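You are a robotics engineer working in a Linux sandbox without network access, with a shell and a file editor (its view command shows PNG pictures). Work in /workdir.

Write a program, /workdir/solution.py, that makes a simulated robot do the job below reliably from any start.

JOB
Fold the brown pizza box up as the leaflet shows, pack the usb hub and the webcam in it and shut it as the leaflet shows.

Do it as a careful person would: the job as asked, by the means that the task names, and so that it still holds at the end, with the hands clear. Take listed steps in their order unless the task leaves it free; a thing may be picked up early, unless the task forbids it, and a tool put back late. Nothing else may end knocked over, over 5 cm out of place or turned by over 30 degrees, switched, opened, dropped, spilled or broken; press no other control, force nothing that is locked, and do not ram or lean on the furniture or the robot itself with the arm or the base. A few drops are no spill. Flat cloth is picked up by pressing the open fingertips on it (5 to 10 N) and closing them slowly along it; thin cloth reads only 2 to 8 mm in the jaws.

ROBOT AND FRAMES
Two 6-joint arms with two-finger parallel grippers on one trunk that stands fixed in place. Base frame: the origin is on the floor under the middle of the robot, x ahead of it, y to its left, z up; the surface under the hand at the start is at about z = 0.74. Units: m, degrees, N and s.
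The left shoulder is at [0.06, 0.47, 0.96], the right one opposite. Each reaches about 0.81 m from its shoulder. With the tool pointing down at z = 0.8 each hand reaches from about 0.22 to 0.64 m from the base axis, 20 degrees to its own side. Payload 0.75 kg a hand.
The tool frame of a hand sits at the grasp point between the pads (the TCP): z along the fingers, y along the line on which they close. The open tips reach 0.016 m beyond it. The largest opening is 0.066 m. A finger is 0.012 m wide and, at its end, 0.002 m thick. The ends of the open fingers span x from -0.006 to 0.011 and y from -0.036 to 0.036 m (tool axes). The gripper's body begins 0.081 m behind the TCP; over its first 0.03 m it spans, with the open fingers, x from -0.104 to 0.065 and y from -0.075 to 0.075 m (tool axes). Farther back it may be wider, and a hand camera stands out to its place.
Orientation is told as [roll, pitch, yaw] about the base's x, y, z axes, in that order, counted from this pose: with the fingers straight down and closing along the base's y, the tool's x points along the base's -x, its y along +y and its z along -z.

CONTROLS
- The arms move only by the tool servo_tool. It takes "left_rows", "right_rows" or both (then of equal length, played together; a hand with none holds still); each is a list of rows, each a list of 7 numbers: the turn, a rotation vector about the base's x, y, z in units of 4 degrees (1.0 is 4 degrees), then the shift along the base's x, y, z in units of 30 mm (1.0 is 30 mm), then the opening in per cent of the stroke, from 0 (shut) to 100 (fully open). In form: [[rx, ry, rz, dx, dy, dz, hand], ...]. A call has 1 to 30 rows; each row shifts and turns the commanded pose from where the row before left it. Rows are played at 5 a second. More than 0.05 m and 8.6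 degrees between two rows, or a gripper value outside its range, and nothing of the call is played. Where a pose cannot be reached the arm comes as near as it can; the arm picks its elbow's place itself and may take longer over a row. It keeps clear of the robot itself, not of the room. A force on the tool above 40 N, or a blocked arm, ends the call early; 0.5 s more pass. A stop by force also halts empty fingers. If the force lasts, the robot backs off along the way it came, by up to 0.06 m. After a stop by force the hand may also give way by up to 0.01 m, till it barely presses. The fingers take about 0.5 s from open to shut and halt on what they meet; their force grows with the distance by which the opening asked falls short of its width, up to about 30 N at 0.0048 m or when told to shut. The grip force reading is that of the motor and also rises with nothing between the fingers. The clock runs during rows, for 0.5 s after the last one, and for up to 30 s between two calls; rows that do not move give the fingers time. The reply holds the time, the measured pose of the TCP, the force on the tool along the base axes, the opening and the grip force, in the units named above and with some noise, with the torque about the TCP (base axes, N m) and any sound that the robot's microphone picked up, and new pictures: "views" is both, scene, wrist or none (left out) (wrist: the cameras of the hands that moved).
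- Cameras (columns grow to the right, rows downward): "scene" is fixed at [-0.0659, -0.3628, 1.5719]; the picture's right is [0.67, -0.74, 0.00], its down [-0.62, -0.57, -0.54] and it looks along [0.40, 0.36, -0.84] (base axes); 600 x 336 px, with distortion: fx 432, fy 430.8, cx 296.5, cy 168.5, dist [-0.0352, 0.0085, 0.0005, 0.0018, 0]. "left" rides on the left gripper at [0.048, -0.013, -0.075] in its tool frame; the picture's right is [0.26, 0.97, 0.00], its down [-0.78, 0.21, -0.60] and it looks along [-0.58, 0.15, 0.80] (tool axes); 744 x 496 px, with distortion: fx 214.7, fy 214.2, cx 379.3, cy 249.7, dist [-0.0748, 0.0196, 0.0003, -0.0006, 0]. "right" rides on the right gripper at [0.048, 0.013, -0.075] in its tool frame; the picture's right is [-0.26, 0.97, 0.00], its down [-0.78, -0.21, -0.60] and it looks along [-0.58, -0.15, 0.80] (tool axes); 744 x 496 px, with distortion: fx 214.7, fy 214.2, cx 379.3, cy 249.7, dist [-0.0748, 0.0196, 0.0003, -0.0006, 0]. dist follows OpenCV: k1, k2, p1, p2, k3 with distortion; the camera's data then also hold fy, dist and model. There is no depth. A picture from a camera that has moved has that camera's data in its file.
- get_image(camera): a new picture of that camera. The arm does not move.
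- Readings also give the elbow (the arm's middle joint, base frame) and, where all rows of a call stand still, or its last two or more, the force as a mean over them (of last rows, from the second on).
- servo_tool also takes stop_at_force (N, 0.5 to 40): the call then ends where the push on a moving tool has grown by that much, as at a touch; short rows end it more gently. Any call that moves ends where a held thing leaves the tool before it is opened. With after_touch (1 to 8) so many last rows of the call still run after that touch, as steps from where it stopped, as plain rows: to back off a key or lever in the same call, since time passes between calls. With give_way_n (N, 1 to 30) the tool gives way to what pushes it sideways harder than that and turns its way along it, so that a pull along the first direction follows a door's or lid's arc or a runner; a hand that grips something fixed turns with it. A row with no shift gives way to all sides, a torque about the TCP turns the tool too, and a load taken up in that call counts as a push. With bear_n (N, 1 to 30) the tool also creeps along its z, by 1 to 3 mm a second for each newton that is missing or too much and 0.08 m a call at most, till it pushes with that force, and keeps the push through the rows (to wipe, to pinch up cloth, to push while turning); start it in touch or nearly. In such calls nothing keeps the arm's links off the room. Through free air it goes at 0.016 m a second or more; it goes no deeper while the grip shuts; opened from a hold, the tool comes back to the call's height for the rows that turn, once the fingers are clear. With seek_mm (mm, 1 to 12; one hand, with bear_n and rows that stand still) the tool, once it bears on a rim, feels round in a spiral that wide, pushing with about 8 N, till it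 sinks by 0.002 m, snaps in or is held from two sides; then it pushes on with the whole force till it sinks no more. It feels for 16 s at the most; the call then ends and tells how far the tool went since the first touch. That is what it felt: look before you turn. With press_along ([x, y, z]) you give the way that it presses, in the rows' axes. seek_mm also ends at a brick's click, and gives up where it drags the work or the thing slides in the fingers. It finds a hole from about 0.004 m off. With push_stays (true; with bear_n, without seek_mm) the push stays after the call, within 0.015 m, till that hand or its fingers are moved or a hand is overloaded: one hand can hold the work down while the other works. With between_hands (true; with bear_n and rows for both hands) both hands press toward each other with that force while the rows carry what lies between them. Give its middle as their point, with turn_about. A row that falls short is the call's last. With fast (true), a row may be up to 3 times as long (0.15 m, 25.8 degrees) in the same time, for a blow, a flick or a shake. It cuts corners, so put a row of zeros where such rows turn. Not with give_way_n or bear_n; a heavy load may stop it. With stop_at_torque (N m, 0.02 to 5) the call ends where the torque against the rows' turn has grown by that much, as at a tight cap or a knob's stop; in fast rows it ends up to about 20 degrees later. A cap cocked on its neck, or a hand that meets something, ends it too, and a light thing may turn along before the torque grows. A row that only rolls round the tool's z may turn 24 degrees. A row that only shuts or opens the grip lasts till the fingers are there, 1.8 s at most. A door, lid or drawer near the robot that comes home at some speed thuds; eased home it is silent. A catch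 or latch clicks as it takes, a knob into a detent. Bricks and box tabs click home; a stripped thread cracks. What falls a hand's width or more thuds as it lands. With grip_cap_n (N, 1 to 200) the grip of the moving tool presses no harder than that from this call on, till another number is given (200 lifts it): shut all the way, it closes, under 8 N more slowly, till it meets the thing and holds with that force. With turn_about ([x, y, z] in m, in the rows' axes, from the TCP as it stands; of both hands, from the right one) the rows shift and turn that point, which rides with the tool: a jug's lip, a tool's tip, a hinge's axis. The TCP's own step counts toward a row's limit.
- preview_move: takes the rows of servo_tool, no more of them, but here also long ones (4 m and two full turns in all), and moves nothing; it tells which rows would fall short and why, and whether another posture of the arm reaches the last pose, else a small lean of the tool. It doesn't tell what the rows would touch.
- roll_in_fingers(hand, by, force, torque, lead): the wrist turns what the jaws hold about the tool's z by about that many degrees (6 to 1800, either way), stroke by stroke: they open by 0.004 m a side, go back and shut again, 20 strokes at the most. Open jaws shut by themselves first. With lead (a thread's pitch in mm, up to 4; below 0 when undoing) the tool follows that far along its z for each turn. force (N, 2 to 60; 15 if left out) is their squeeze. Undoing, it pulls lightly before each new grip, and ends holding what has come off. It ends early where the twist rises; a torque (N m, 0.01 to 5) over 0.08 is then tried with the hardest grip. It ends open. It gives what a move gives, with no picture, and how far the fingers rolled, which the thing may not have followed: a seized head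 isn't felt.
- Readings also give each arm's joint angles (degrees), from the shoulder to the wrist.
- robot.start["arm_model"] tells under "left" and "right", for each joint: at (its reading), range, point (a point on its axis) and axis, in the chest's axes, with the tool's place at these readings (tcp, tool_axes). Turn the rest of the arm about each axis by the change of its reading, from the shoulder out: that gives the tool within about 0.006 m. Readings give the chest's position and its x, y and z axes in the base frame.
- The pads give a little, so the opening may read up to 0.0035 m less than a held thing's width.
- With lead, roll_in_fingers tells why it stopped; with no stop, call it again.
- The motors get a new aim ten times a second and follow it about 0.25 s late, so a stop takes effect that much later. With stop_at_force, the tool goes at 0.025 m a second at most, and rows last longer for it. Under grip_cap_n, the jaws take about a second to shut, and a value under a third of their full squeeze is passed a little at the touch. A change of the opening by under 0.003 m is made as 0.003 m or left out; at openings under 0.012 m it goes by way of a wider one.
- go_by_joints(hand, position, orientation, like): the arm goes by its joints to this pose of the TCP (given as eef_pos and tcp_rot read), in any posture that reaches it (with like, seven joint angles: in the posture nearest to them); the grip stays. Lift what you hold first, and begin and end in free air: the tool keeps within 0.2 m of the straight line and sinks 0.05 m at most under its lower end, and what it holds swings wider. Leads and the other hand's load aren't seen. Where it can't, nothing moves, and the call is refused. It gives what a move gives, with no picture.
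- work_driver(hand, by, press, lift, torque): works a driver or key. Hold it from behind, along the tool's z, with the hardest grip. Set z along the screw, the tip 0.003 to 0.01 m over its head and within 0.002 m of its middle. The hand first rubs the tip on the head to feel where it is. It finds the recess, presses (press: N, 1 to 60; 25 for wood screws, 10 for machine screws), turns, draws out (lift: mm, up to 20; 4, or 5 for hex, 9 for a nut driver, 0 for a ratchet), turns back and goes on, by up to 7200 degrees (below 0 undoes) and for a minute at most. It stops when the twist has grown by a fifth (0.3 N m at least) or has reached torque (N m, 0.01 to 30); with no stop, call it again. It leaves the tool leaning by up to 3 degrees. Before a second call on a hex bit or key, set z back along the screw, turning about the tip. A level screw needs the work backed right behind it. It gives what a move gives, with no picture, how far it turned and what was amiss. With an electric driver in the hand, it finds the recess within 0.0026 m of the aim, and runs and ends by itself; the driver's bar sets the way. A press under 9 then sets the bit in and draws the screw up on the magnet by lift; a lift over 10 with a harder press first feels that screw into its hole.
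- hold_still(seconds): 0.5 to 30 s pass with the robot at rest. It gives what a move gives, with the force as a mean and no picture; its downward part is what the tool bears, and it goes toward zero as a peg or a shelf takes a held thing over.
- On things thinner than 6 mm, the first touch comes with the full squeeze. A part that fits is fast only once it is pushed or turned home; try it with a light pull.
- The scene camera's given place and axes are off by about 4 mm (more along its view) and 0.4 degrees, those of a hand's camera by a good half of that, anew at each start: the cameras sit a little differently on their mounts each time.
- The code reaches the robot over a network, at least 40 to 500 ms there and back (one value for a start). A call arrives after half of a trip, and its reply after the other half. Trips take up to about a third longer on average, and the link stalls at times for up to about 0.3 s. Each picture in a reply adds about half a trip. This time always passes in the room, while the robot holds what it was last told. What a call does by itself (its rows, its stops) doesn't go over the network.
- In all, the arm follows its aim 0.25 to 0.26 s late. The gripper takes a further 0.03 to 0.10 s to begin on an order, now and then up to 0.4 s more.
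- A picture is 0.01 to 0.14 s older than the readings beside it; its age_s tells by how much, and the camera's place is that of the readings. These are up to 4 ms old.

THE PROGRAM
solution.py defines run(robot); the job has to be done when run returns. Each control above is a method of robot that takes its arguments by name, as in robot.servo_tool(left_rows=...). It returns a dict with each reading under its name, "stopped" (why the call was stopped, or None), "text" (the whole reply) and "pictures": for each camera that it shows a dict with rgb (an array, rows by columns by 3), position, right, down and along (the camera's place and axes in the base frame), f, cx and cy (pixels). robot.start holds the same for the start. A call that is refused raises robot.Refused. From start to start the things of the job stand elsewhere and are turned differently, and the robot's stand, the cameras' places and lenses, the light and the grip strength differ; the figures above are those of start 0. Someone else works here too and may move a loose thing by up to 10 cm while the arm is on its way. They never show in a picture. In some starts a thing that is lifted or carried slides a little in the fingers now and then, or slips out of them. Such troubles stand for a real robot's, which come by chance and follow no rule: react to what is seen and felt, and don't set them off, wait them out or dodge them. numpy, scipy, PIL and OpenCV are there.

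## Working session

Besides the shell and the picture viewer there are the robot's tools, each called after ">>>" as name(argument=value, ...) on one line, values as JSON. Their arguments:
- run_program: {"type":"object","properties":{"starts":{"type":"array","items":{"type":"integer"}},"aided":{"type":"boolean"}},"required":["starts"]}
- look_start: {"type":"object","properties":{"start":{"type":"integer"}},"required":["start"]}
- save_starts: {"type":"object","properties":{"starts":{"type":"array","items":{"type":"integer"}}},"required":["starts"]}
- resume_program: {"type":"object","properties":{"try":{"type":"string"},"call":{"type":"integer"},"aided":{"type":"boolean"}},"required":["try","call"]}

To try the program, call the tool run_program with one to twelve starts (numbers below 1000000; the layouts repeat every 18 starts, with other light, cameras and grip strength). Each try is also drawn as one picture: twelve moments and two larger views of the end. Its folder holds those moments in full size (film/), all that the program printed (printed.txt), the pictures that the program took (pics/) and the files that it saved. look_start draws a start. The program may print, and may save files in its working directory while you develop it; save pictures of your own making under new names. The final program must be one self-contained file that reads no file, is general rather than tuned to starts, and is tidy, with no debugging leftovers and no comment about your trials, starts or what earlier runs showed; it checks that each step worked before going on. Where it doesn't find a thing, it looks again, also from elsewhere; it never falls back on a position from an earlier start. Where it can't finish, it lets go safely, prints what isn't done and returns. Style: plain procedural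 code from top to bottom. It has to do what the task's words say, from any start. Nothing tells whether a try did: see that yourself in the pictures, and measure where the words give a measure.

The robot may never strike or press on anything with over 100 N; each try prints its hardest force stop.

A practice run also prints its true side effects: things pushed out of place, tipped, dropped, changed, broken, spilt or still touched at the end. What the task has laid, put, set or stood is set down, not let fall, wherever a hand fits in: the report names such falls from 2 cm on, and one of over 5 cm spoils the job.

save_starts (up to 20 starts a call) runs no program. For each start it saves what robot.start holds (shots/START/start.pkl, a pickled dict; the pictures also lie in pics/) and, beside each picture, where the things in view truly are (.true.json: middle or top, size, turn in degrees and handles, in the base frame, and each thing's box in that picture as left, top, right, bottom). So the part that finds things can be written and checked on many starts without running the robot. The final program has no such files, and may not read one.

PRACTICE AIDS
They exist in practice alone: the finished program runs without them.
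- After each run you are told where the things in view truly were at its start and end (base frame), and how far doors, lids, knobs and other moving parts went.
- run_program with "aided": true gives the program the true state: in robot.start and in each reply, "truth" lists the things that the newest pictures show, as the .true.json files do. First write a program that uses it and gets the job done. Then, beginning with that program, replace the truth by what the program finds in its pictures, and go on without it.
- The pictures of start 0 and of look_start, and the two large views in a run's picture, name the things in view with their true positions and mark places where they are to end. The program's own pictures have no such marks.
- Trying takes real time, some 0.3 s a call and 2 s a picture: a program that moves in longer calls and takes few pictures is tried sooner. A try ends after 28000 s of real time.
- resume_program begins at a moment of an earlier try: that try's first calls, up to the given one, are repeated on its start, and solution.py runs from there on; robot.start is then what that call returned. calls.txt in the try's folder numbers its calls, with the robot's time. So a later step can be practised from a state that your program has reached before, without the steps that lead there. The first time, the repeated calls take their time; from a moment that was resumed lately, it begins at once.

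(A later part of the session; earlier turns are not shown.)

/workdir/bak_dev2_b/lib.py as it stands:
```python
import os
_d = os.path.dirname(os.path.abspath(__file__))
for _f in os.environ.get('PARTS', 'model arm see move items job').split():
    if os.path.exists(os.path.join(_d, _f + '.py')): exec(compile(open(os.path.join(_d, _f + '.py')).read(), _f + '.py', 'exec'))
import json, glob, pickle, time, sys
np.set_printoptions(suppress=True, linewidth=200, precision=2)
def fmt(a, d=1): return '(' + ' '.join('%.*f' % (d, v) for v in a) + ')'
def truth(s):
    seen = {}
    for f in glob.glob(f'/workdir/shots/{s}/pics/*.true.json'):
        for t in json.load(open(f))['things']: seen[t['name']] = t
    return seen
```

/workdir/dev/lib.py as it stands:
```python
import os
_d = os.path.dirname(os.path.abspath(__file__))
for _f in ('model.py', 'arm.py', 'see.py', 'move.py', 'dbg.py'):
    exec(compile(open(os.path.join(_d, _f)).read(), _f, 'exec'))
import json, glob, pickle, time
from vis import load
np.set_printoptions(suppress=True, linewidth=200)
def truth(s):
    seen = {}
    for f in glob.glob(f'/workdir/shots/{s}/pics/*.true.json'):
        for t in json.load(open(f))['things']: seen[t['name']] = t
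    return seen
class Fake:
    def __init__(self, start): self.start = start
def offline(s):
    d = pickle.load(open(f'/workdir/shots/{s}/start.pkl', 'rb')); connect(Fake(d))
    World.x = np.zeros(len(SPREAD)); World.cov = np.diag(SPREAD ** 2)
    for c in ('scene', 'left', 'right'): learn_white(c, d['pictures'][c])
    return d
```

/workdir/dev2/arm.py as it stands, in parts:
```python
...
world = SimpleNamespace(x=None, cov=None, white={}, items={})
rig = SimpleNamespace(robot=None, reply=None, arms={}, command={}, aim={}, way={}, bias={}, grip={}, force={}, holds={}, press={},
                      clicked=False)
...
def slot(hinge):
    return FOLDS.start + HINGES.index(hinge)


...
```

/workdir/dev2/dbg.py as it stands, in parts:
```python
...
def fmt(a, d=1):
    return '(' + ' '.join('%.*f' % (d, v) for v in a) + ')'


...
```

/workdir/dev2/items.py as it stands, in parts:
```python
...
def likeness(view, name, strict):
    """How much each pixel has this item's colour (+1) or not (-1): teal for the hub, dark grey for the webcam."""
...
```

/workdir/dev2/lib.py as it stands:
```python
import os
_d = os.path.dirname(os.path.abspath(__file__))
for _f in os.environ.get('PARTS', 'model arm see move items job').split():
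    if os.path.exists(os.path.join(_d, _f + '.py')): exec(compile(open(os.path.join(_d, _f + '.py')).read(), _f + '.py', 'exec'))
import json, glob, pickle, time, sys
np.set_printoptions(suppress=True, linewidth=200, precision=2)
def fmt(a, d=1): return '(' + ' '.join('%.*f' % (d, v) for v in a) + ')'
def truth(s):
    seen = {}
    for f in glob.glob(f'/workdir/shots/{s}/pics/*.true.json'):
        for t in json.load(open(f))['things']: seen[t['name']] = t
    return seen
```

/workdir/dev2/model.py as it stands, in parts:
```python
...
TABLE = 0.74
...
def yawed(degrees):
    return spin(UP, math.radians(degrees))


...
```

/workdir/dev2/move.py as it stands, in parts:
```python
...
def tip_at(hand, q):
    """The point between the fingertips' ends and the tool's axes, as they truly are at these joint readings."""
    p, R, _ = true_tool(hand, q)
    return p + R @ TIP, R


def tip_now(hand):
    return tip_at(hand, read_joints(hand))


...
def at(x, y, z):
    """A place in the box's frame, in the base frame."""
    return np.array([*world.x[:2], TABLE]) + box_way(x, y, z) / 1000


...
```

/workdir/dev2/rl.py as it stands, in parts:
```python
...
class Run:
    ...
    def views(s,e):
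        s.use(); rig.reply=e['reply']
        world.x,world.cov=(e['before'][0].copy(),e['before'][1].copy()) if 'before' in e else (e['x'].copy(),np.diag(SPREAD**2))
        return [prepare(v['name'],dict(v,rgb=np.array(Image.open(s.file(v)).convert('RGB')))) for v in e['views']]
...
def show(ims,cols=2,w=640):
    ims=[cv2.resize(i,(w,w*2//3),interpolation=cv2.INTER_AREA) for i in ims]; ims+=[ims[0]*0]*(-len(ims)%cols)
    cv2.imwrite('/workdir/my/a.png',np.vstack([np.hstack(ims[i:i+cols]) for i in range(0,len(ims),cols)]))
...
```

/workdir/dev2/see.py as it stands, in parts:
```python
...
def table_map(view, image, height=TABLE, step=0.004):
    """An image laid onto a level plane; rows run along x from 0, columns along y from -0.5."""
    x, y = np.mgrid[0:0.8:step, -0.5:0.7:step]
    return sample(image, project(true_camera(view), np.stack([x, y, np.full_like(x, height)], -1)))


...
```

>>> run_program(starts=[19,22,26,28,33,35], aided=true)

```text
start 19: the program ran to its end; ended at 1206 s after 329 calls; force stops 0; side effects: none; picture: runs/072_start19/film.png
truly, at the start (base frame, m): brown pizza box middle [0.391, 0.166, 0.741], turned -5.0 degrees; usb hub middle [0.425, -0.124, 0.748], turned -62.0 degrees; brown pizza box inside top [0.391, 0.168, 0.743], turned -5.0 degrees; webcam middle [0.338, -0.114, 0.749], turned -91.0 degrees; brown pizza box back wall middle [0.4, 0.273, 0.741], turned to -0.0 degrees (shut 90.0, open 0.0); brown pizza box right back ear middle [0.507, 0.263, 0.741], turned to 0.0 degrees (shut 90.0, open 0.0); brown pizza box lid middle [0.409, 0.374, 0.741], turned to 0.0 degrees (shut 90.0, open 0.0); brown pizza box right lid wing middle [0.506, 0.369, 0.741], turned to 0.0 degrees (shut 90.0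, open 0.0); brown pizza box right side middle [0.497, 0.157, 0.741], turned to -0.0 degrees (shut 90.0, open 0.0); brown pizza box left back ear middle [0.293, 0.282, 0.741], turned to 0.0 degrees (shut 90.0, open 0.0); brown pizza box left lid wing middle [0.313, 0.386, 0.741], turned to 0.0 degrees (shut 90.0, open 0.0); brown pizza box lid flap middle [0.418, 0.471, 0.741], turned to 0.0 degrees (shut 90.0, open 0.0); brown pizza box inner wall middle [0.376, 0.002, 0.741], turned to -0.0 degrees (shut 90.0, open 0.0); brown pizza box left side middle [0.284, 0.175, 0.741], turned to -0.0 degrees (shut 90.0, open 0.0); memory module middle [0.338, -0.298, 0.769], turned -90.0 degrees; brown pizza box wall top middle [0.379, 0.03, 0.741], turned to -0.0 degrees (shut 90.0, open 0.0)
truly, at the end (base frame, m): brown pizza box middle [0.346, 0.037, 0.741], turned -3.0 degrees; usb hub middle [0.519, -0.143, 0.748], turned 179.0 degrees; brown pizza box inside top [0.346, 0.038, 0.743], turned -3.0 degrees; webcam middle [0.285, -0.142, 0.749], turned 180.0 degrees; brown pizza box lid flap middle [0.361, 0.287, 0.872], turned to 10.3 degrees (shut 90.0, open 0.0); brown pizza box wall top middle [0.341, -0.042, 0.792], turned to 94.2 degrees (shut 90.0, open 0.0); brown pizza box front wall middle [0.341, -0.045, 0.767], turned to 89.5 degrees (shut 90.0, open 0.0); brown pizza box inner wall middle [0.341, -0.038, 0.767], turned to 85.0 degrees (shut 90.0, open 0.0); brown pizza box left front ear middle [0.289, -0.038, 0.767], turned to 89.6 degrees (shut 90.0, open 0.0); brown pizza box lid middle [0.357, 0.222, 0.8], turned to 41.7 degrees (shut 90.0, open 0.0); brown pizza box left side middle [0.264, 0.042, 0.767], turned to 89.8 degrees (shut 90.0, open 0.0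); brown pizza box right lid wing middle [0.454, 0.219, 0.803], turned to 0.1 degrees (shut 90.0, open 0.0); brown pizza box right side middle [0.427, 0.032, 0.767], turned to 89.8 degrees (shut 90.0, open 0.0); brown pizza box left lid wing middle [0.261, 0.23, 0.803], turned to 0.1 degrees (shut 90.0, open 0.0); brown pizza box left back ear middle [0.298, 0.118, 0.767], turned to 89.3 degrees (shut 90.0, open 0.0); brown pizza box right back ear middle [0.404, 0.116, 0.767], turned to 81.2 degrees (shut 90.0, open 0.0)
truly, parts that move: brown pizza box back wall turns from 90 (shut) to 0 (open) degrees: -0 at the start, -0.6 to 20.7 on the way, 4.1 at the end; brown pizza box right back ear turns from 90 (shut) to 0 (open) degrees: 0 at the start, -27.9 to 148.4 on the way, 81.2 at the end; brown pizza box lid turns from 90 (shut) to 0 (open) degrees: 0 at the start, -0.4 to 88.2 on the way, 41.7 at the end; brown pizza box right lid wing turns from 90 (shut) to 0 (open) degrees: 0 at the start, 0 to 0.2 on the way, 0.1 at the end; brown pizza box right side turns from 90 (shut) to 0 (open) degrees: -0 at the start, -0 to 146.6 on the way, 89.8 at the end; brown pizza box left back ear turns from 90 (shut) to 0 (open) degrees: 0 at the start, -26.8 to 163.2 on the way, 89.3 at the end; brown pizza box left lid wing turns from 90 (shut) to 0 (open) degrees: 0 at the start, 0 to 0.2 on the way, 0.1 at the end; brown pizza box lid flap turns from 90 (shut) to 0 (open) degrees: 0 at the start, 0 to 27.5 on the way, 10.3 at the end
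0 survey #0-4 
1 make_room #4-28 
2 raise_sid #28-75 side+ 89/87 side- 87/87 pries 2
3 tuck_fron #75-88 fear+ 86/86 fear- 87/88
4 fold_fron #88-119 front 82/90 inner 110/102 pries 1
 ! #122 L44 hold_tray inner 110 T92~
5 tuck_back #119-131 bear+ 82/82 bear- 90/90
!! #201 TROUBLE the lid does not rise @ persist/raise_lid
!! #262 TROUBLE the lid does not rise @ persist/raise_lid
!! #323 TROUBLE the lid does not rise @ persist/raise_lid
Stopped, because the lid does not rise. Not done: raise the lid; pack the usb hub and the webcam; fold the wings and the flap; shut the lid.
cpu 336 of 373

start 22: the program ran to its end; ended at 803 s after 239 calls; force stops 0; side effects: none; picture: runs/072_start22/film.png
truly, at the start (base frame, m): brown pizza box middle [0.371, 0.121, 0.741], turned -11.0 degrees; usb hub middle [0.552, -0.225, 0.748], turned 70.0 degrees; brown pizza box inside top [0.371, 0.123, 0.743], turned -11.0 degrees; webcam middle [0.439, -0.227, 0.749], turned 26.0 degrees; brown pizza box back wall middle [0.391, 0.226, 0.741], turned to -0.0 degrees (shut 90.0, open 0.0); brown pizza box left side middle [0.266, 0.141, 0.741], turned to -0.0 degrees (shut 90.0, open 0.0); brown pizza box left back ear middle [0.286, 0.246, 0.741], turned to 0.0 degrees (shut 90.0, open 0.0); brown pizza box right side middle [0.476, 0.101, 0.741], turned to -0.0 degrees (shut 90.0, open 0.0); brown pizza box right back ear middle [0.496, 0.205, 0.741], turned to 0.0 degrees (shut 90.0, open 0.0); brown pizza box lid middle [0.411, 0.326, 0.741], turned to 0.0 degrees (shut 90.0, open 0.0); brown pizza box front wall middle [0.35, 0.016, 0.741], turned to -0.0 degrees (shut 90.0, open 0.0); memory module middle [0.388, -0.348, 0.769], turned -90.0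 degrees; brown pizza box left lid wing middle [0.317, 0.348, 0.741], turned to 0.0 degrees (shut 90.0, open 0.0); hard disk middle [0.505, -0.348, 0.789], turned -90.0 degrees; brown pizza box left front ear middle [0.245, 0.036, 0.741], turned to -0.0 degrees (shut 90.0, open 0.0); wireless card middle [0.325, -0.37, 0.77], turned -90.0 degrees
truly, at the end (base frame, m): brown pizza box inside top [0.349, 0.057, 0.743], turned 0.0 degrees; wireless card middle [0.325, -0.37, 0.77], turned -90.0 degrees; memory module middle [0.388, -0.348, 0.769], turned -90.0 degrees; memory module middle [0.388, -0.392, 0.769], turned -90.0 degrees; hard disk middle [0.505, -0.348, 0.789], turned -90.0 degrees; slotted holder middle [0.437, -0.37, 0.754], turned -90.0 degrees; brown pizza box wall top middle [0.349, -0.023, 0.793], turned to 81.3 degrees (shut 90.0, open 0.0); hard disk middle [0.505, -0.392, 0.789], turned -90.0 degrees; brown pizza box front wall middle [0.349, -0.026, 0.767], turned to 89.5 degrees (shut 90.0, open 0.0); brown pizza box left front ear middle [0.297, -0.023, 0.767], turned to 89.6 degrees (shut 90.0, open 0.0); brown pizza box inner wall middle [0.349, -0.019, 0.768], turned to 97.8 degrees (shut 90.0, open 0.0); brown pizza box lid flap middle [0.349, -0.015, 0.766], turned to 85.2 degrees (shut 90.0, open 0.0); brown pizza box lid middle [0.349, 0.062, 0.79], turned to 94.5 degrees (shut 90.0, open 0.0); brown pizza box left side middle [0.267, 0.055, 0.767], turned to 89.7 degrees (shut 90.0, open 0.0); brown pizza box left lid wing middle [0.272, 0.059, 0.77], turned to 92.2 degrees (shut 90.0, open 0.0); brown pizza box right side middle [0.43, 0.056, 0.767], turned to 89.7 degrees (shut 90.0, open 0.0)
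truly, parts that move: brown pizza box back wall turns from 90 (shut) to 0 (open) degrees: -0 at the start, -0.6 to 90.5 on the way, 87.7 at the end; brown pizza box left side turns from 90 (shut) to 0 (open) degrees: -0 at the start, -0 to 148.2 on the way, 89.7 at the end; brown pizza box left back ear turns from 90 (shut) to 0 (open) degrees: 0 at the start, -34.5 to 163.1 on the way, 89.5 at the end; brown pizza box right side turns from 90 (shut) to 0 (open) degrees: -0 at the start, -0 to 146.7 on the way, 89.7 at the end; brown pizza box right back ear turns from 90 (shut) to 0 (open) degrees: 0 at the start, -27.9 to 161.9 on the way, 89.5 at the end; brown pizza box lid turns from 90 (shut) to 0 (open) degrees: 0 at the start, -2.2 to 94.5 on the way, 94.5 at the end; brown pizza box front wall turns from 90 (shut) to 0 (open) degrees: -0 at the start, -0.3 to 90.7 on the way, 89.5 at the end; brown pizza box left lid wing turns from 90 (shut) to 0 (open) degrees: 0 at the start, -0.2 to 155.1 on the way, 92.2 at the end
0 survey #0-4 
1 make_room #4-6 
 ! #46 L21 slide box (376 99 1) TRUE (363 105 741 1 0)
 ! #47 L22 slide box (388 99 1) TRUE (375 102 741 1 0)
 ! #55 L24 start_fold box (386 99 1) TRUE (374 102 741 1 0)
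 ! #56 L25 lift_side box (388 98 -1) TRUE (376 103 741 0 0)
 ! #63 L26 overbend_side box (388 99 -1) TRUE (376 103 741 0 0)
 ! #63 L27 overbend_side box (389 99 -1) TRUE (376 103 741 0 0)
2 raise_sid #6-64 side+ 88/87 side- 88/88 pries 3
 ! #66 L28 aim_at box (388 100 -0) TRUE (376 103 741 0 0)
 ! #69 L31 slide box (372 91 -2) TRUE (360 97 741 -2 0)
 ! #71 L32 aim_at box (370 94 -2) TRUE (358 99 741 -2 0)
 ! #71 L33 tuck_ear box (370 94 -2) TRUE (358 99 741 -2 0)
 ! #74 L34 tuck_ear box (370 96 -2) TRUE (357 100 741 -2 0)
3 tuck_fron #64-78 fear+ 86/86 fear- 87/88
4 fold_fron #78-110 front 88/90 inner 98/99 pries 2
 ! #115 L47 aim_at box (370 88 -0) TRUE (358 91 741 0 0)
 ! #115 L48 tuck_ear box (371 88 0) TRUE (358 91 741 0 0)
5 tuck_back #110-122 bear+ 89/89 bear- 89/89
 ! #127 L55 place_tray box (359 46 0) TRUE (345 48 744 0 0)
6 raise_lid #122-152 back 35/6 lid 2/-0 pries 1
 ! #154 usb hub right (565 -234 70) TRUE (552 -225 748 70 0)
7 pack #152-176 
8 fold_wing #176-218 back 29/28 lid 28/30 wing+ 94/92 wing- 94/93 flap 61/64
9 shut_lid #218-238 back 87/88 lid 89/94 flap 90/85
The box is folded, packed and shut.
cpu 130 of 161

start 26: the program ran to its end; ended at 786 s after 230 calls; force stops 0; side effects: none; picture: runs/072_start26/film.png
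truly, at the start (base frame, m): brown pizza box middle [0.382, 0.075, 0.741], turned 6.0 degrees; usb hub middle [0.496, -0.224, 0.748], turned -167.0 degrees; brown pizza box inside top [0.381, 0.077, 0.743], turned 6.0 degrees; webcam middle [0.332, -0.21, 0.749], turned -74.0 degrees; brown pizza box left side middle [0.275, 0.064, 0.741], turned to -0.0 degrees (shut 90.0, open 0.0); brown pizza box front wall middle [0.393, -0.031, 0.741], turned to -0.0 degrees (shut 90.0, open 0.0); brown pizza box back wall middle [0.37, 0.182, 0.741], turned to -0.0 degrees (shut 90.0, open 0.0); brown pizza box left front ear middle [0.287, -0.043, 0.741], turned to -0.0 degrees (shut 90.0, open 0.0); brown pizza box left back ear middle [0.264, 0.17, 0.741], turned to 0.0 degrees (shut 90.0, open 0.0); brown pizza box wall top middle [0.396, -0.06, 0.741], turned to -0.0 degrees (shut 90.0, open 0.0); brown pizza box right side middle [0.488, 0.087, 0.741], turned to -0.0 degrees (shut 90.0, open 0.0); brown pizza box inner wall middle [0.399, -0.088, 0.741], turned to -0.0 degrees (shut 90.0, open 0.0); brown pizza box right front ear middle [0.499, -0.02, 0.741], turned to -0.0 degrees (shut 90.0, open 0.0); brown pizza box right back ear middle [0.477, 0.193, 0.741], turned to 0.0 degrees (shut 90.0, open 0.0); wireless card middle [0.375, -0.32, 0.77], turned -90.0 degrees; memory module middle [0.438, -0.298, 0.769], turned -90.0 degrees
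truly, at the end (base frame, m): brown pizza box inside top [0.359, 0.048, 0.743], turned 0.0 degrees; wireless card middle [0.375, -0.32, 0.77], turned -90.0 degrees; memory module middle [0.438, -0.298, 0.769], turned -90.0 degrees; memory module middle [0.438, -0.342, 0.769], turned -90.0 degrees; brown pizza box wall top middle [0.359, -0.032, 0.793], turned to 83.6 degrees (shut 90.0, open 0.0); slotted holder middle [0.487, -0.32, 0.754], turned -90.0 degrees; brown pizza box front wall middle [0.359, -0.035, 0.767], turned to 89.5 degrees (shut 90.0, open 0.0); hard disk middle [0.555, -0.298, 0.789], turned -90.0 degrees; heat sink middle [0.367, -0.44, 0.753], turned -90.0 degrees; brown pizza box inner wall middle [0.359, -0.028, 0.768], turned to 95.5 degrees (shut 90.0, open 0.0); brown pizza box lid flap middle [0.359, -0.024, 0.773], turned to 87.6 degrees (shut 90.0, open 0.0); hard disk middle [0.555, -0.342, 0.789], turned -90.0 degrees; brown pizza box lid middle [0.359, 0.054, 0.793], turned to 92.0 degrees (shut 90.0, open 0.0); cooling fan middle [0.365, -0.512, 0.746], turned -90.0 degrees; brown pizza box left lid wing middle [0.283, 0.05, 0.773], turned to 92.0 degrees (shut 90.0, open 0.0); brown pizza box left side middle [0.277, 0.047, 0.767], turned to 89.6 degrees (shut 90.0, open 0.0)
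truly, parts that move: brown pizza box left side turns from 90 (shut) to 0 (open) degrees: -0 at the start, -0 to 144.9 on the way, 89.6 at the end; brown pizza box front wall turns from 90 (shut) to 0 (open) degrees: -0 at the start, -0.3 to 90.5 on the way, 89.5 at the end; brown pizza box back wall turns from 90 (shut) to 0 (open) degrees: -0 at the start, -0.2 to 90.5 on the way, 87.5 at the end; brown pizza box left front ear turns from 90 (shut) to 0 (open) degrees: -0 at the start, -24.3 to 157.8 on the way, 90.1 at the end; brown pizza box left back ear turns from 90 (shut) to 0 (open) degrees: 0 at the start, -24.2 to 164.9 on the way, 89.4 at the end; brown pizza box wall top turns from 90 (shut) to 0 (open) degrees: -0 at the start, -0.1 to 97.3 on the way, 83.6 at the end; brown pizza box right side turns from 90 (shut) to 0 (open) degrees: -0 at the start, -0 to 153.6 on the way, 89.9 at the end; brown pizza box inner wall turns from 90 (shut) to 0 (open) degrees: -0 at the start, -0.1 to 108.3 on the way, 95.5 at the end
0 survey #0-4 
1 make_room #4-6 
2 raise_sid #6-62 side+ 90/91 side- 86/86 pries 3
3 tuck_fron #62-76 fear+ 86/87 fear- 86/87
4 fold_fron #76-106 front 88/90 inner 98/99 pries 2
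5 tuck_back #106-118 bear+ 86/88 bear- 89/91
6 raise_lid #118-148 back 34/6 lid 6/-0 pries 1
7 pack #148-167 
8 fold_wing #167-209 back 18/22 lid 36/30 wing+ 93/92 wing- 92/92 flap 60/64
9 shut_lid #209-229 back 86/88 lid 91/92 flap 91/88
The box is folded, packed and shut.
cpu 118 of 146

start 28: the program ran to its end; ended at 911 s after 268 calls; force stops 1, the hardest at 45 N; side effects: none; picture: runs/072_start28/film.png
truly, at the start (base frame, m): brown pizza box middle [0.277, 0.1, 0.741], turned 5.0 degrees; usb hub middle [0.457, -0.242, 0.748], turned -176.0 degrees; brown pizza box inside top [0.277, 0.102, 0.743], turned 5.0 degrees; webcam middle [0.341, -0.176, 0.749], turned 90.0 degrees; hard disk middle [0.405, -0.348, 0.789], turned -90.0 degrees; memory module middle [0.288, -0.348, 0.769], turned -90.0 degrees; brown pizza box inner wall middle [0.291, -0.064, 0.741], turned to -0.0 degrees (shut 90.0, open 0.0); hard disk middle [0.405, -0.392, 0.789], turned -90.0 degrees; brown pizza box wall top middle [0.288, -0.036, 0.741], turned to -0.0 degrees (shut 90.0, open 0.0); slotted holder middle [0.337, -0.37, 0.754], turned -90.0 degrees; brown pizza box right side middle [0.384, 0.109, 0.741], turned to -0.0 degrees (shut 90.0, open 0.0); brown pizza box right front ear middle [0.393, 0.002, 0.741], turned to -0.0 degrees (shut 90.0, open 0.0); memory module middle [0.288, -0.392, 0.769], turned -90.0 degrees; brown pizza box front wall middle [0.286, -0.007, 0.741], turned to -0.0 degrees (shut 90.0, open 0.0); brown pizza box right back ear middle [0.375, 0.215, 0.741], turned to 0.0 degrees (shut 90.0, open 0.0); wireless card middle [0.225, -0.37, 0.77], turned -90.0 degrees
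truly, at the end (base frame, m): brown pizza box inside top [0.355, 0.055, 0.743], turned 0.0 degrees; memory module middle [0.288, -0.348, 0.769], turned -90.0 degrees; hard disk middle [0.405, -0.348, 0.789], turned -90.0 degrees; memory module middle [0.288, -0.392, 0.769], turned -90.0 degrees; wireless card middle [0.225, -0.37, 0.77], turned -90.0 degrees; hard disk middle [0.405, -0.392, 0.789], turned -90.0 degrees; slotted holder middle [0.337, -0.37, 0.754], turned -90.0 degrees; brown pizza box wall top middle [0.354, -0.025, 0.793], turned to 81.9 degrees (shut 90.0, open 0.0); brown pizza box left front ear middle [0.302, -0.025, 0.767], turned to 89.6 degrees (shut 90.0, open 0.0); brown pizza box front wall middle [0.354, -0.029, 0.767], turned to 89.5 degrees (shut 90.0, open 0.0); brown pizza box inner wall middle [0.354, -0.022, 0.768], turned to 97.2 degrees (shut 90.0, open 0.0); brown pizza box lid flap middle [0.354, -0.017, 0.766], turned to 85.4 degrees (shut 90.0, open 0.0); heat sink middle [0.217, -0.49, 0.753], turned -90.0 degrees; brown pizza box lid middle [0.355, 0.06, 0.79], turned to 94.4 degrees (shut 90.0, open 0.0); brown pizza box left side middle [0.273, 0.054, 0.767], turned to 89.7 degrees (shut 90.0, open 0.0); brown pizza box left lid wing middle [0.278, 0.058, 0.77], turned to 91.6 degrees (shut 90.0, open 0.0)
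truly, parts that move: brown pizza box inner wall turns from 90 (shut) to 0 (open) degrees: -0 at the start, -0 to 109 on the way, 97.2 at the end; brown pizza box wall top turns from 90 (shut) to 0 (open) degrees: -0 at the start, -0 to 97.3 on the way, 81.9 at the end; brown pizza box right side turns from 90 (shut) to 0 (open) degrees: -0 at the start, -0 to 147 on the way, 89.7 at the end; brown pizza box right front ear turns from 90 (shut) to 0 (open) degrees: -0 at the start, -27.9 to 156.5 on the way, 89.6 at the end; brown pizza box front wall turns from 90 (shut) to 0 (open) degrees: -0 at the start, -0.3 to 90.5 on the way, 89.5 at the end; brown pizza box right back ear turns from 90 (shut) to 0 (open) degrees: 0 at the start, -27.9 to 162.8 on the way, 89.5 at the end; brown pizza box back wall turns from 90 (shut) to 0 (open) degrees: -0 at the start, -0.1 to 90.5 on the way, 87.6 at the end; brown pizza box left side turns from 90 (shut) to 0 (open) degrees: -0 at the start, -0 to 151.8 on the way, 89.7 at the end
0 survey #0-4 
1 make_room #4-17 
2 raise_sid #17-64 side+ 89/87 side- 89/90 pries 2
!! #77 TROUBLE a move was cut short: stopped in row 8 (right hand): the force on the tool passed its limit at 45 N  @ persist/tuck_front_ears/tuck_ear/go/play
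3 tuck_fron #64-95 fear+ 85/86 fear- 88/88
4 fold_fron #95-120 front 89/90 inner 98/99 pries 1
5 tuck_back #120-132 bear+ 90/90 bear- 86/85
6 raise_lid #132-186 back 30/1 lid 14/16 pries 5
7 pack #186-205 
8 fold_wing #205-247 back 36/35 lid 30/34 wing+ 93/92 wing- 91/92 flap 64/62
 ! #255 L85 tuck_flap flap 62 T52
9 shut_lid #247-267 back 85/88 lid 94/94 flap 91/85
The box is folded, packed and shut.
cpu 144 of 177

start 33: the program ran to its end; ended at 800 s after 262 calls; force stops 0; side effects: none; picture: runs/072_start33/film.png
truly, at the start (base frame, m): brown pizza box middle [0.298, 0.111, 0.741], turned -8.0 degrees; usb hub middle [0.57, -0.162, 0.748], turned 179.0 degrees; brown pizza box inside top [0.299, 0.113, 0.743], turned -8.0 degrees; webcam middle [0.474, -0.075, 0.749], turned -55.0 degrees; brown pizza box inner wall middle [0.274, -0.052, 0.741], turned to -0.0 degrees (shut 90.0, open 0.0); brown pizza box wall top middle [0.278, -0.024, 0.741], turned to -0.0 degrees (shut 90.0, open 0.0); brown pizza box right front ear middle [0.388, -0.011, 0.741], turned to -0.0 degrees (shut 90.0, open 0.0); brown pizza box back wall middle [0.314, 0.217, 0.741], turned to -0.0 degrees (shut 90.0, open 0.0); brown pizza box front wall middle [0.282, 0.005, 0.741], turned to -0.0 degrees (shut 90.0, open 0.0); brown pizza box right side middle [0.404, 0.095, 0.741], turned to -0.0 degrees (shut 90.0, open 0.0); brown pizza box right back ear middle [0.42, 0.201, 0.741], turned to 0.0 degrees (shut 90.0, open 0.0); memory module middle [0.338, -0.298, 0.769], turned -90.0 degrees; hard disk middle [0.455, -0.298, 0.789], turned -90.0 degrees; brown pizza box left side middle [0.192, 0.127, 0.741], turned to -0.0 degrees (shut 90.0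, open 0.0); brown pizza box left back ear middle [0.208, 0.232, 0.741], turned to 0.0 degrees (shut 90.0, open 0.0); wireless card middle [0.275, -0.32, 0.77], turned -90.0 degrees
truly, at the end (base frame, m): brown pizza box middle [0.346, 0.045, 0.741], turned 0.0 degrees; usb hub middle [0.57, -0.162, 0.748], turned 179.0 degrees; brown pizza box inside top [0.346, 0.047, 0.743], turned 0.0 degrees; webcam middle [0.291, -0.145, 0.749], turned 179.0 degrees; brown pizza box lid flap middle [0.348, 0.3, 0.884], turned to 11.0 degrees (shut 90.0, open 0.0); brown pizza box wall top middle [0.346, -0.033, 0.793], turned to 87.1 degrees (shut 90.0, open 0.0); brown pizza box front wall middle [0.346, -0.037, 0.767], turned to 89.4 degrees (shut 90.0, open 0.0); brown pizza box inner wall middle [0.346, -0.03, 0.768], turned to 92.1 degrees (shut 90.0, open 0.0); brown pizza box right front ear middle [0.398, -0.034, 0.767], turned to 89.6 degrees (shut 90.0, open 0.0); brown pizza box left lid wing middle [0.251, 0.23, 0.822], turned to 0.2 degrees (shut 90.0, open 0.0); brown pizza box lid middle [0.348, 0.227, 0.82], turned to 2.1 degrees (shut 90.0, open 0.0); hard disk middle [0.455, -0.298, 0.789], turned -90.0 degrees; memory module middle [0.338, -0.298, 0.769], turned -90.0 degrees; brown pizza box right lid wing middle [0.444, 0.229, 0.822], turned to 0.2 degrees (shut 90.0, open 0.0); brown pizza box right side middle [0.428, 0.045, 0.767], turned to 89.4 degrees (shut 90.0, open 0.0); wireless card middle [0.275, -0.32, 0.77], turned -90.0 degrees
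truly, parts that move: brown pizza box inner wall turns from 90 (shut) to 0 (open) degrees: -0 at the start, -0 to 110.4 on the way, 92.1 at the end; brown pizza box wall top turns from 90 (shut) to 0 (open) degrees: -0 at the start, -0 to 97.2 on the way, 87.1 at the end; brown pizza box right front ear turns from 90 (shut) to 0 (open) degrees: -0 at the start, -32.7 to 154.8 on the way, 89.6 at the end; brown pizza box back wall turns from 90 (shut) to 0 (open) degrees: -0 at the start, -0.5 to 90 on the way, 36.8 at the end; brown pizza box front wall turns from 90 (shut) to 0 (open) degrees: -0 at the start, -0.3 to 90.6 on the way, 89.4 at the end; brown pizza box right side turns from 90 (shut) to 0 (open) degrees: -0 at the start, -0 to 147.9 on the way, 89.4 at the end; brown pizza box right back ear turns from 90 (shut) to 0 (open) degrees: 0 at the start, -32.7 to 162.2 on the way, 89.6 at the end; brown pizza box left side turns from 90 (shut) to 0 (open) degrees: -0 at the start, -0 to 152.3 on the way, 89.9 at the end
0 survey #0-4 
1 make_room #4-18 
2 raise_sid #18-68 side+ 89/88 side- 89/91 pries 2
3 tuck_fron #68-82 fear+ 85/85 fear- 84/85
4 fold_fron #82-109 front 89/90 inner 98/99 pries 2
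5 tuck_back #109-121 bear+ 88/90 bear- 87/89
6 raise_lid #121-158 back 37/6 lid 3/2 pries 2
!! #184 TROUBLE the usb hub does not stay in its place @ persist/pack/bring/pick
!! #220 TROUBLE the usb hub does not stay in its place @ persist/pack/bring/pick
!! #256 TROUBLE the usb hub does not stay in its place @ persist/pack/bring/pick
Stopped, because the usb hub does not stay in its place. Not done: pack the usb hub and the webcam; fold the wings and the flap; shut the lid.
cpu 53 of 99

start 35: the program ran to its end; ended at 810 s after 288 calls; force stops 0; side effects: none; picture: runs/072_start35/film.png
truly, at the start (base frame, m): brown pizza box middle [0.442, 0.238, 0.741], turned 12.0 degrees; usb hub middle [0.47, -0.063, 0.748], turned -67.0 degrees; brown pizza box inside top [0.442, 0.24, 0.743], turned 12.0 degrees; webcam middle [0.289, -0.14, 0.749], turned 91.0 degrees; brown pizza box left side middle [0.337, 0.215, 0.741], turned to -0.0 degrees (shut 90.0, open 0.0); brown pizza box left back ear middle [0.315, 0.32, 0.741], turned to 0.0 degrees (shut 90.0, open 0.0); brown pizza box back wall middle [0.419, 0.343, 0.741], turned to -0.0 degrees (shut 90.0, open 0.0); brown pizza box left front ear middle [0.361, 0.11, 0.741], turned to -0.0 degrees (shut 90.0, open 0.0); brown pizza box inner wall middle [0.477, 0.077, 0.741], turned to -0.0 degrees (shut 90.0, open 0.0); brown pizza box front wall middle [0.465, 0.133, 0.741], turned to -0.0 degrees (shut 90.0, open 0.0); brown pizza box wall top middle [0.471, 0.105, 0.741], turned to -0.0 degrees (shut 90.0, open 0.0); brown pizza box left lid wing middle [0.302, 0.425, 0.741], turned to 0.0 degrees (shut 90.0, open 0.0); memory module middle [0.388, -0.248, 0.769], turned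 -90.0 degrees; brown pizza box lid middle [0.397, 0.443, 0.741], turned to 0.0 degrees (shut 90.0, open 0.0); brown pizza box right side middle [0.547, 0.261, 0.741], turned to -0.0 degrees (shut 90.0, open 0.0); brown pizza box right back ear middle [0.524, 0.365, 0.741], turned to 0.0 degrees (shut 90.0, open 0.0)
truly, at the end (base frame, m): brown pizza box middle [0.354, 0.054, 0.741], turned 0.0 degrees; usb hub middle [0.432, -0.165, 0.748], turned -180.0 degrees; brown pizza box inside top [0.354, 0.056, 0.743], turned 0.0 degrees; webcam middle [0.289, -0.132, 0.749], turned 1.0 degrees; brown pizza box lid flap middle [0.354, 0.309, 0.883], turned to 11.2 degrees (shut 90.0, open 0.0); brown pizza box wall top middle [0.354, -0.025, 0.793], turned to 82.7 degrees (shut 90.0, open 0.0); brown pizza box front wall middle [0.354, -0.028, 0.767], turned to 89.5 degrees (shut 90.0, open 0.0); brown pizza box inner wall middle [0.354, -0.021, 0.768], turned to 96.4 degrees (shut 90.0, open 0.0); brown pizza box right front ear middle [0.406, -0.025, 0.768], turned to 89.6 degrees (shut 90.0, open 0.0); memory module middle [0.388, -0.248, 0.769], turned -90.0 degrees; brown pizza box left lid wing middle [0.257, 0.239, 0.821], turned to 0.1 degrees (shut 90.0, open 0.0); wireless card middle [0.325, -0.27, 0.77], turned -90.0 degrees; brown pizza box lid middle [0.354, 0.237, 0.819], turned to 4.0 degrees (shut 90.0, open 0.0); hard disk middle [0.505, -0.248, 0.789], turned -90.0 degrees; memory module middle [0.388, -0.292, 0.769], turned -90.0 degrees; hard disk middle [0.505, -0.292, 0.789], turned -90.0 degrees
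truly, parts that move: brown pizza box left side turns from 90 (shut) to 0 (open) degrees: -0 at the start, -0 to 148.9 on the way, 89.6 at the end; brown pizza box left back ear turns from 90 (shut) to 0 (open) degrees: 0 at the start, -37.4 to 161.3 on the way, 89.1 at the end; brown pizza box back wall turns from 90 (shut) to 0 (open) degrees: -0 at the start, -0.4 to 85.8 on the way, 35 at the end; brown pizza box left front ear turns from 90 (shut) to 0 (open) degrees: -0 at the start, -37.4 to 160.9 on the way, 89.6 at the end; brown pizza box inner wall turns from 90 (shut) to 0 (open) degrees: -0 at the start, -0.2 to 109 on the way, 96.4 at the end; brown pizza box front wall turns from 90 (shut) to 0 (open) degrees: -0 at the start, -0.3 to 90.6 on the way, 89.5 at the end; brown pizza box wall top turns from 90 (shut) to 0 (open) degrees: -0 at the start, -0.2 to 97.2 on the way, 82.7 at the end; brown pizza box left lid wing turns from 90 (shut) to 0 (open) degrees: 0 at the start, 0 to 0.2 on the way, 0.1 at the end
0 survey #0-4 
1 make_room #4-30 
 ? #33 L11 lace_blank/slide l share 0.30/80
 ? #34 L13 lace_blank/slide ls share 0.93/227 searched
 ! #67 L30 slide box (378 96 0) TRUE (370 110 741 3 0)
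2 raise_sid #30-100 side+ 88/86 side- 88/89 pries 4
3 tuck_fron #100-114 fear+ 87/87 fear- 87/88
4 fold_fron #114-142 front 88/90 inner 98/99 pries 2
5 tuck_back #142-154 bear+ 88/88 bear- 88/89
6 raise_lid #154-208 back 36/5 lid 4/4 pries 5
!! #226 TROUBLE the usb hub does not stay in its place @ persist/pack/bring/pick
!! #254 TROUBLE the usb hub does not stay in its place @ persist/pack/bring/pick
!! #282 TROUBLE the usb hub does not stay in its place @ persist/pack/bring/pick
Stopped, because the usb hub does not stay in its place. Not done: pack the usb hub and the webcam; fold the wings and the flap; shut the lid.
cpu 56 of 103
```

```bash
cd /workdir/dev2; python3 rl.py 072_start33 160 170 | cut -c1-150; python3 rl.py 072_start35 210 218 | cut -c1-150;  python3 rl.py 072_start19 140 160 | cut -c1-170
```

```text
#160 pack/find_item 552 r tip(14 -185 242) off(4 3 2) rot(0.2 -1.8 -0.8) F(-0 -0 -4)/(0 0 0) w65.9 
   item usb hub right (577 -162 -2) (570 -162 748 179 0) 201_right.png
#161 pack/bring/pick 555 r tip(223 -213 85) off(-3 -5 -4) rot(-0.0 0.2 -0.1) F(-12 -8 0)/(0 0 0) w58.1 
   item usb hub right None (570 -162 748 179 0) 202_right.png
#162 pack/bring/pick 557 r tip(224 -213 129) off(1 0 -6) rot(-0.2 0.3 0.2) F(-0 -0 -4)/(0 0 0) w58.1 
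#163 bring/pick/find_item 560 r tip(11 -181 251) off(1 7 11) rot(0.5 -0.7 0.4) F(7 8 2)/(0 0 0) w65.9 
   item usb hub right (575 -161 -2) (570 -162 748 179 0) 204_right.png
#164 pack/bring/pick 563 r tip(222 -212 84) off(-2 -5 -5) rot(-0.2 0.6 -0.4) F(-12 -8 1)/(0 0 0) w58.1 
   item usb hub right None (570 -162 748 179 0) 206_right.png
#165 pack/bring/pick 565 r tip(222 -212 129) off(1 -0 -5) rot(-0.4 0.2 0.0) F(1 1 -5)/(0 0 0) w58.1 
#166 bring/pick/find_item 568 r tip(11 -186 248) off(2 1 8) rot(0.9 -0.7 0.2) F(9 8 1)/(0 0 0) w65.9 
   item usb hub right (575 -161 -2) (570 -162 748 179 0) 208_right.png
#167 pack/bring/pick 571 r tip(218 -209 88) off(-7 -2 -1) rot(-0.2 0.7 -0.2) F(-13 -8 1)/(0 0 0) w58.1 
   item usb hub right None (570 -162 748 179 0) 209_right.png
#168 pack/bring/pick 573 r tip(220 -208 132) off(2 0 -5) rot(-0.4 0.1 0.2) F(1 -0 -5)/(0 0 0) w58.1 
#169 bring/pick/find_item 576 r tip(10 -184 249) off(1 4 9) rot(0.8 -0.6 0.1) F(8 8 2)/(0 0 0) w65.9 
   item usb hub right (575 -161 -2) (570 -162 748 179 0) 211_right.png
#170 pack/bring/pick 579 r tip(222 -213 82) off(-3 -6 -7) rot(0.0 0.7 -0.3) F(-12 -7 1)/(0 0 0) w58.1 
   item usb hub right None (570 -162 748 179 0) 212_right.png
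#210 pack/find_item 665 r tip(8 -183 239) off(3 5 -1) rot(1.5 -1.6 0.4) F(1 2 -4)/(0 0 0) w66.1 
   item usb hub right (522 -140 -0) (520 -131 748 -180 0) 253_right.png
#211 pack/bring/pick 668 r tip(164 -188 87) off(-2 -2 -2) rot(0.1 0.4 0.3) F(-8 -7 2)/(0 0 0) w58.1 
   item usb hub right (521 -139 -0) (520 -131 748 -180 0) 254_right.png
#212 pack/bring/pick 670 r tip(167 -186 39) off(0 -0 -0) rot(-0.2 -0.0 0.1) F(1 0 3)/(0 0 0) w58.1 
   item usb hub right None (468 -151 748 -180 0) 255_right.png
#213 pack/bring/pick 672 r tip(164 -186 84) off(-2 0 -4) rot(-0.2 0.2 -0.4) F(2 2 -4)/(0 0 0) w58.1 
#214 bring/pick/find_item 674 r tip(7 -184 247) off(2 3 7) rot(0.2 -0.5 0.0) F(4 5 -0)/(0 0 0) w66.1 
   item usb hub right (432 -173 -0) (432 -165 748 -180 0) 257_right.png
#215 pack/bring/pick 677 r tip(75 -224 90) off(-2 -4 1) rot(0.1 0.2 0.1) F(0 0 3)/(0 0 0) w58.1 
   item usb hub right (433 -172 -0) (432 -165 748 -180 0) 258_right.png
#216 pack/bring/pick 679 r tip(77 -219 38) off(-1 -0 -1) rot(0.2 -0.2 0.1) F(1 0 3)/(0 0 0) w58.1 
   item usb hub right None (432 -165 748 -180 0) 259_right.png
#217 pack/bring/pick 681 r tip(76 -220 87) off(-1 -1 -0) rot(-0.3 0.4 -0.0) F(1 1 -6)/(0 0 0) w58.1 
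#218 bring/pick/find_item 683 r tip(7 -187 241) off(2 1 1) rot(-0.0 -0.4 -0.2) F(1 1 -3)/(0 0 0) w66.1 
   item usb hub right (433 -173 -0) (432 -165 748 -180 0) 262_right.png
#140 id/start_fold/aim_at 482 l tip(-3 302 74) off(-3 -12 3) rot(-2.7 -4.5 -0.4) F(6 -3 -3)/(0 0 0) w65.7 
   L57 l 0.96/57 box(357 46 -1)(351 45 -1 0) top 82/92 inner 108/87 fear+ 85/90
#141 e_lid/start_fold/pry 484 l tip(-5 311 12) off(-5 3 -1) rot(-0.1 -0.0 0.3) F(-5 1 3)/(0 0 0) w57.8 
#142 e_lid/start_fold/pry 486 l tip(0 306 1) off(0 -0 -0) rot(0.2 -0.0 -0.3) F(-4 2 22)/(0 0 -12) w58.1 
#143 e_lid/start_fold/pry 487 l tip(0 307 1) off(0 4 -0) rot(0.2 0.1 -0.1) F(-4 5 22)/(0 0 -11) w52.8 
#144 e_lid/start_fold/pry 494 l tip(1 307 1) off(1 4 -0) rot(0.2 0.1 0.0) F(-5 5 21)/(0 0 -11) w52.1 
#145 e_lid/start_fold/pry 496 l tip(-2 299 10) off(-2 -5 -3) rot(-0.6 2.0 -1.3) F(3 -1 14)/(0 0 -11) w37.2 
#146 e_lid/start_fold/pry 500 l tip(3 308 55) off(3 -2 0) rot(-0.2 0.4 -0.5) F(-1 0 -5)/(0 0 0) w65.7 
   L58 l 0.98/52 box(356 46 -1)(350 46 0 0) top 82/93 inner 108/87
#147 e_lid/start_fold/pry 502 l tip(0 305 15) off(0 -2 2) rot(0.2 0.1 -0.2) F(2 -0 5)/(0 0 0) w57.8 
#148 e_lid/start_fold/pry 504 l tip(-1 308 2) off(-1 2 0) rot(-0.0 -0.1 0.1) F(3 -0 25)/(0 0 -12) w57.8 
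#149 e_lid/start_fold/pry 505 l tip(-0 310 1) off(-0 8 -0) rot(0.1 0.4 0.4) F(-7 7 23)/(0 0 -11) w49.4 
#150 e_lid/start_fold/pry 512 l tip(-0 307 1) off(-0 5 -0) rot(0.0 0.4 0.5) F(-7 5 22)/(0 0 -11) w43.7 
#151 e_lid/start_fold/pry 514 l tip(-1 305 12) off(-1 5 -0) rot(-0.7 2.2 0.7) F(-1 4 21)/(0 0 -11) w42.6 
#152 e_lid/start_fold/pry 518 l tip(2 310 53) off(2 -0 -2) rot(-0.5 0.4 -0.3) F(-0 1 -5)/(0 0 0) w66.1 
   L59 l 0.98/52 box(356 47 -1)(350 47 0 0) top 82/93 inner 108/87
#153 _lid/lift_lid/settle 521 l tip(7 341 46) off(7 -1 2) rot(-0.2 -2.1 2.5) F(1 -0 2)/(0 0 0) w46.0 
#154 _lid/lift_lid/settle 523 l tip(-1 323 15) off(-1 2 -1) rot(-0.1 0.0 0.5) F(-5 1 3)/(0 0 0) w46.0 
#155 raise_lid/lift_lid 527 l tip(7 286 104) off(7 5 -1) rot(1.0 0.1 -0.1) F(-1 1 -6)/(0 0 0) w46.4 
#156 raise_lid/lift_lid 530 l tip(13 220 184) off(13 3 -3) rot(2.2 0.1 -0.3) F(-0 1 -5)/(0 0 0) w46.0 
#157 raise_lid/lift_lid 533 l tip(10 323 156) off(10 1 2) rot(0.3 -0.1 -0.5) F(-0 -1 -5)/(0 0 0) w46.0 
   L60 lrs 0.88/524 box(357 47 -1)(351 47 -1 0) top 83/93 inner 108/87 back 2/2 lid 7/7 flap 10/11
#160 _lid/lift_lid/settle 547 l tip(-7 328 65) off(-7 1 4) rot(0.3 -0.1 0.0) F(2 0 3)/(0 0 0) w46.0 
```

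```bash
cd /workdir/dev2; cat > /tmp/v1.py <<'E'
import sys; sys.path.insert(0,'/workdir/dev2')
from rl import *
ims=[]
for name,c in (('072_start33',161),('072_start35',216)):
    R=Run(name); e=[e for e in R.log if e['kind']=='item' and e['call']==c][0]; v=R.views(e)[0]
    im=np.ascontiguousarray(v['rgb'][...,::-1]); ims.append(im)
    like=likeness(v,'usb hub',0); ims.append(np.dstack([(like*127+128).astype(np.uint8)]*3))
    for strict in (0,.5,1):
        like=likeness(v,'usb hub',strict); step=.002
        flat=(table_map(v,like,TABLE+.6*.017,step)>.2).astype(np.uint8); flat=cv2.morphologyEx(cv2.morphologyEx(flat,cv2.MORPH_CLOSE,np.ones((5,5))),cv2.MORPH_OPEN,np.ones((3,3)))
        print(name,strict,[(np.round(cv2.minAreaRect(p)[1])*2,cv2.contourArea(p)*4) for p in cv2.findContours(flat,cv2.RETR_LIST,cv2.CHAIN_APPROX_NONE)[0] if cv2.contourArea(p)>100][:4])
show(ims,w=500)
E
python3 /tmp/v1.py
```

```text
072_start33 0 [(array([62., 34.]), 1898.0)]
072_start33 0.5 [(array([52., 32.]), 1576.0)]
072_start33 1 [(array([42., 32.]), 1340.0)]
072_start35 0 [(array([22., 32.]), 704.0), (array([26., 44.]), 724.0), (array([56., 34.]), 1772.0)]
072_start35 0.5 [(array([16., 32.]), 412.0), (array([18., 42.]), 594.0), (array([48., 32.]), 1500.0)]
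072_start35 1 [(array([16., 38.]), 472.0), (array([44., 32.]), 1226.0)]
```

View /workdir/my/a.png

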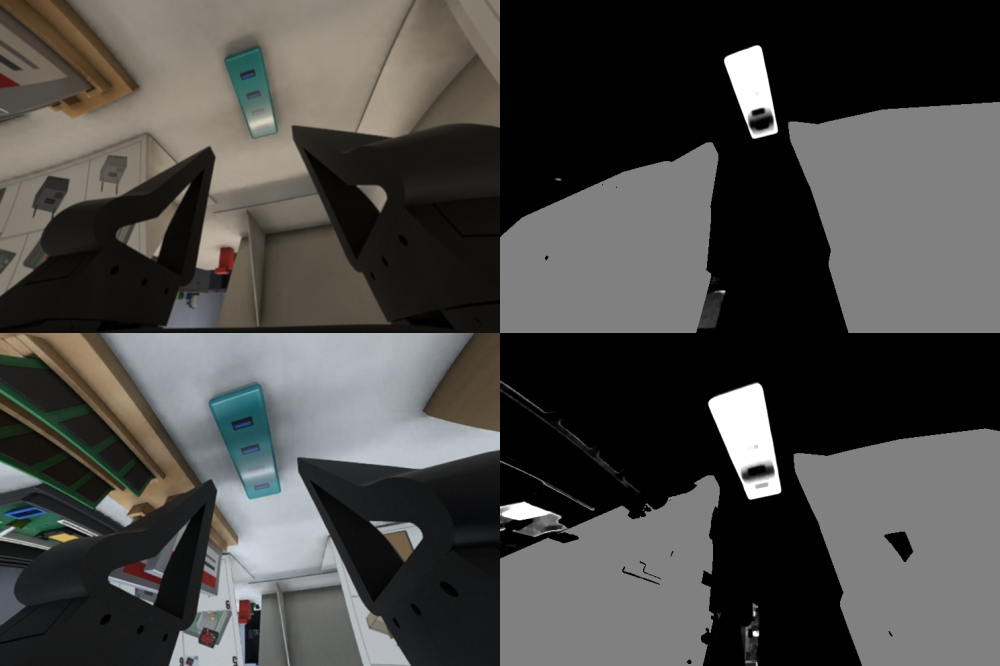

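```bash
cd /workdir/dev2; cat > /tmp/t11.py <<'E'
import sys; sys.path.insert(0,'/workdir/dev2')
from rl import *
for name in sys.argv[1:]:
    R=Run(name); o=name[4:]+':'; t={}
    for e in R.log:
        if e['kind']=='look': t.update(e['truth'])
        if e['kind']=='move' and 'tuck_back' in e['where'] and e['where'].endswith('tuck_ear') and e['hands'] and e['hands']['left']['grip']<1:
            rig.reply=e['reply']; world.x=e['x']; o+=' tip%s'%fmt(yawed(world.x[2]).T@(tip_now('left')[0]-at(0,0,0))*1000,0)
        if e['kind']=='look' and 'tuck_back' in e['where'] and any(k.startswith('side') for k in e['args']):
            h=[k for k in e['args'] if 'ear' in k][0]; o+=' %s %.0f/%.0f'%(h,e['x'][slot(h)],t[h])
        if e['kind']=='move' and 'raise_lid' not in e['where'] and 'id/start' not in e['where'] and 'lift_lid' not in e['where']: continue
        if e['kind']=='move' and e['where'].endswith('pry') and e['hands']['left']['grip']<45 and e['hands']['left']['force'][2]<-5 and abs(tip_at('left',e['hands']['left']['aim'])[1][2,2])<.95: o+=' p%.0f'%e['reply']['left_gripper_force']
        if e['kind']=='look' and 'look_at_lid' in e['where'] and 'lift_lid' in e['where']:
            o+=' [%s]'%' '.join('%.0f/%.0f'%(e['x'][slot(h)],e['truth'].get(h,np.nan)) for h in('back','lid','flap'))
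    print(o[:420])
E
python3 /tmp/t11.py 071_start2 071_start11 071_start13 072_start19 072_start22 072_start26 072_start28 072_start33 072_start35
```

```text
Traceback (most recent call last):
  File "/tmp/t11.py", line 10, in <module>
    h=[k for k in e['args'] if 'ear' in k][0]; o+=' %s %.0f/%.0f'%(h,e['x'][slot(h)],t[h])
                                                                            ~~~~^^^
  File "arm.py", line 44, in slot
    return FOLDS.start + HINGES.index(hinge)
                         ~~~~~~~~~~~~^^^^^^^
ValueError: 'searched' is not in list
```

```bash
cd /workdir/dev2; sed -i "s/if 'ear' in k\]/if 'bear' in k]/" /tmp/t11.py; python3 /tmp/t11.py 071_start2 071_start11 071_start13 072_start19 072_start22 072_start26 072_start28 072_start33 072_start35
```

```text
start2: tip(28 71 17) tip(65 40 15) bear+ 89/88 tip(-24 84 14) tip(-64 40 12) bear- 90/89 p5 [5/6 0/-2 8/13] [34/nan 3/-0 10/13]
start11: tip(30 70 16) tip(63 39 13) bear+ 88/88 tip(-26 83 12) tip(-65 40 11) bear- 87/88 p7 [5/7 1/-2 8/12] [36/nan 1/-0 11/12]
start13: tip(30 71 17) tip(65 39 15) bear+ 89/90 tip(-27 80 13) tip(-66 40 12) bear- 86/89 p0 p0 p5 [5/6 0/-2 8/11] [35/nan 3/-0 9/11]
start19: tip(32 77 23) tip(57 45 20) bear+ 81/82 tip(-26 85 14) tip(-62 34 11) bear- 90/90 p0 p5 [2/2 7/7 10/11] [4/nan 23/23 11/11] [3/3 30/29 8/11] [7/6 41/42 9/11] [7/nan 43/43 10/11] [5/5 44/44 9/11] [7/6 43/44 9/11] [4/4 42/42 10/10] [4/4 42/42 8/10] [4/4 42/42 8/10] [4/4 42/42 8/10] [4/4 42/42 8/10] [4/4 42/42 8/10] [4/4 42/42 8/10] [4/4 42/42 9/10] [4/4 42/42 8/10] [4/4 42/42 8/10] [4/4 42/42 8/10] [4/4 42/42 
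start22: tip(29 69 18) tip(64 38 15) bear+ 89/89 tip(-29 77 13) tip(-66 39 12) bear- 89/89 p5 [7/6 -2/-2 9/12] [35/nan 2/-0 11/13]
start26: tip(24 83 19) tip(65 40 15) bear+ 86/88 tip(-25 82 16) tip(-64 40 14) bear- 89/91 p5 [4/6 2/-2 9/12] [34/nan 6/-0 8/12]
start28: tip(31 71 17) tip(63 36 17) bear+ 89/90 tip(-22 84 15) tip(-60 42 13) bear- 86/85 p0 p0 p0 p0 p6 [2/1 7/8 11/12] [30/nan 14/16 12/12]
start33: tip(27 71 18) tip(64 39 16) bear+ 89/90 tip(-28 95 13) tip(-66 40 12) bear- 87/89 p0 p9 [6/6 2/0 9/11] [37/nan 3/2 10/11]
start35: tip(30 69 18) tip(64 38 14) bear+ 89/88 tip(-26 77 14) tip(-63 40 13) bear- 88/89 p0 p0 p0 p0 p8 [5/5 2/2 10/11] [36/nan 4/4 10/11]
```

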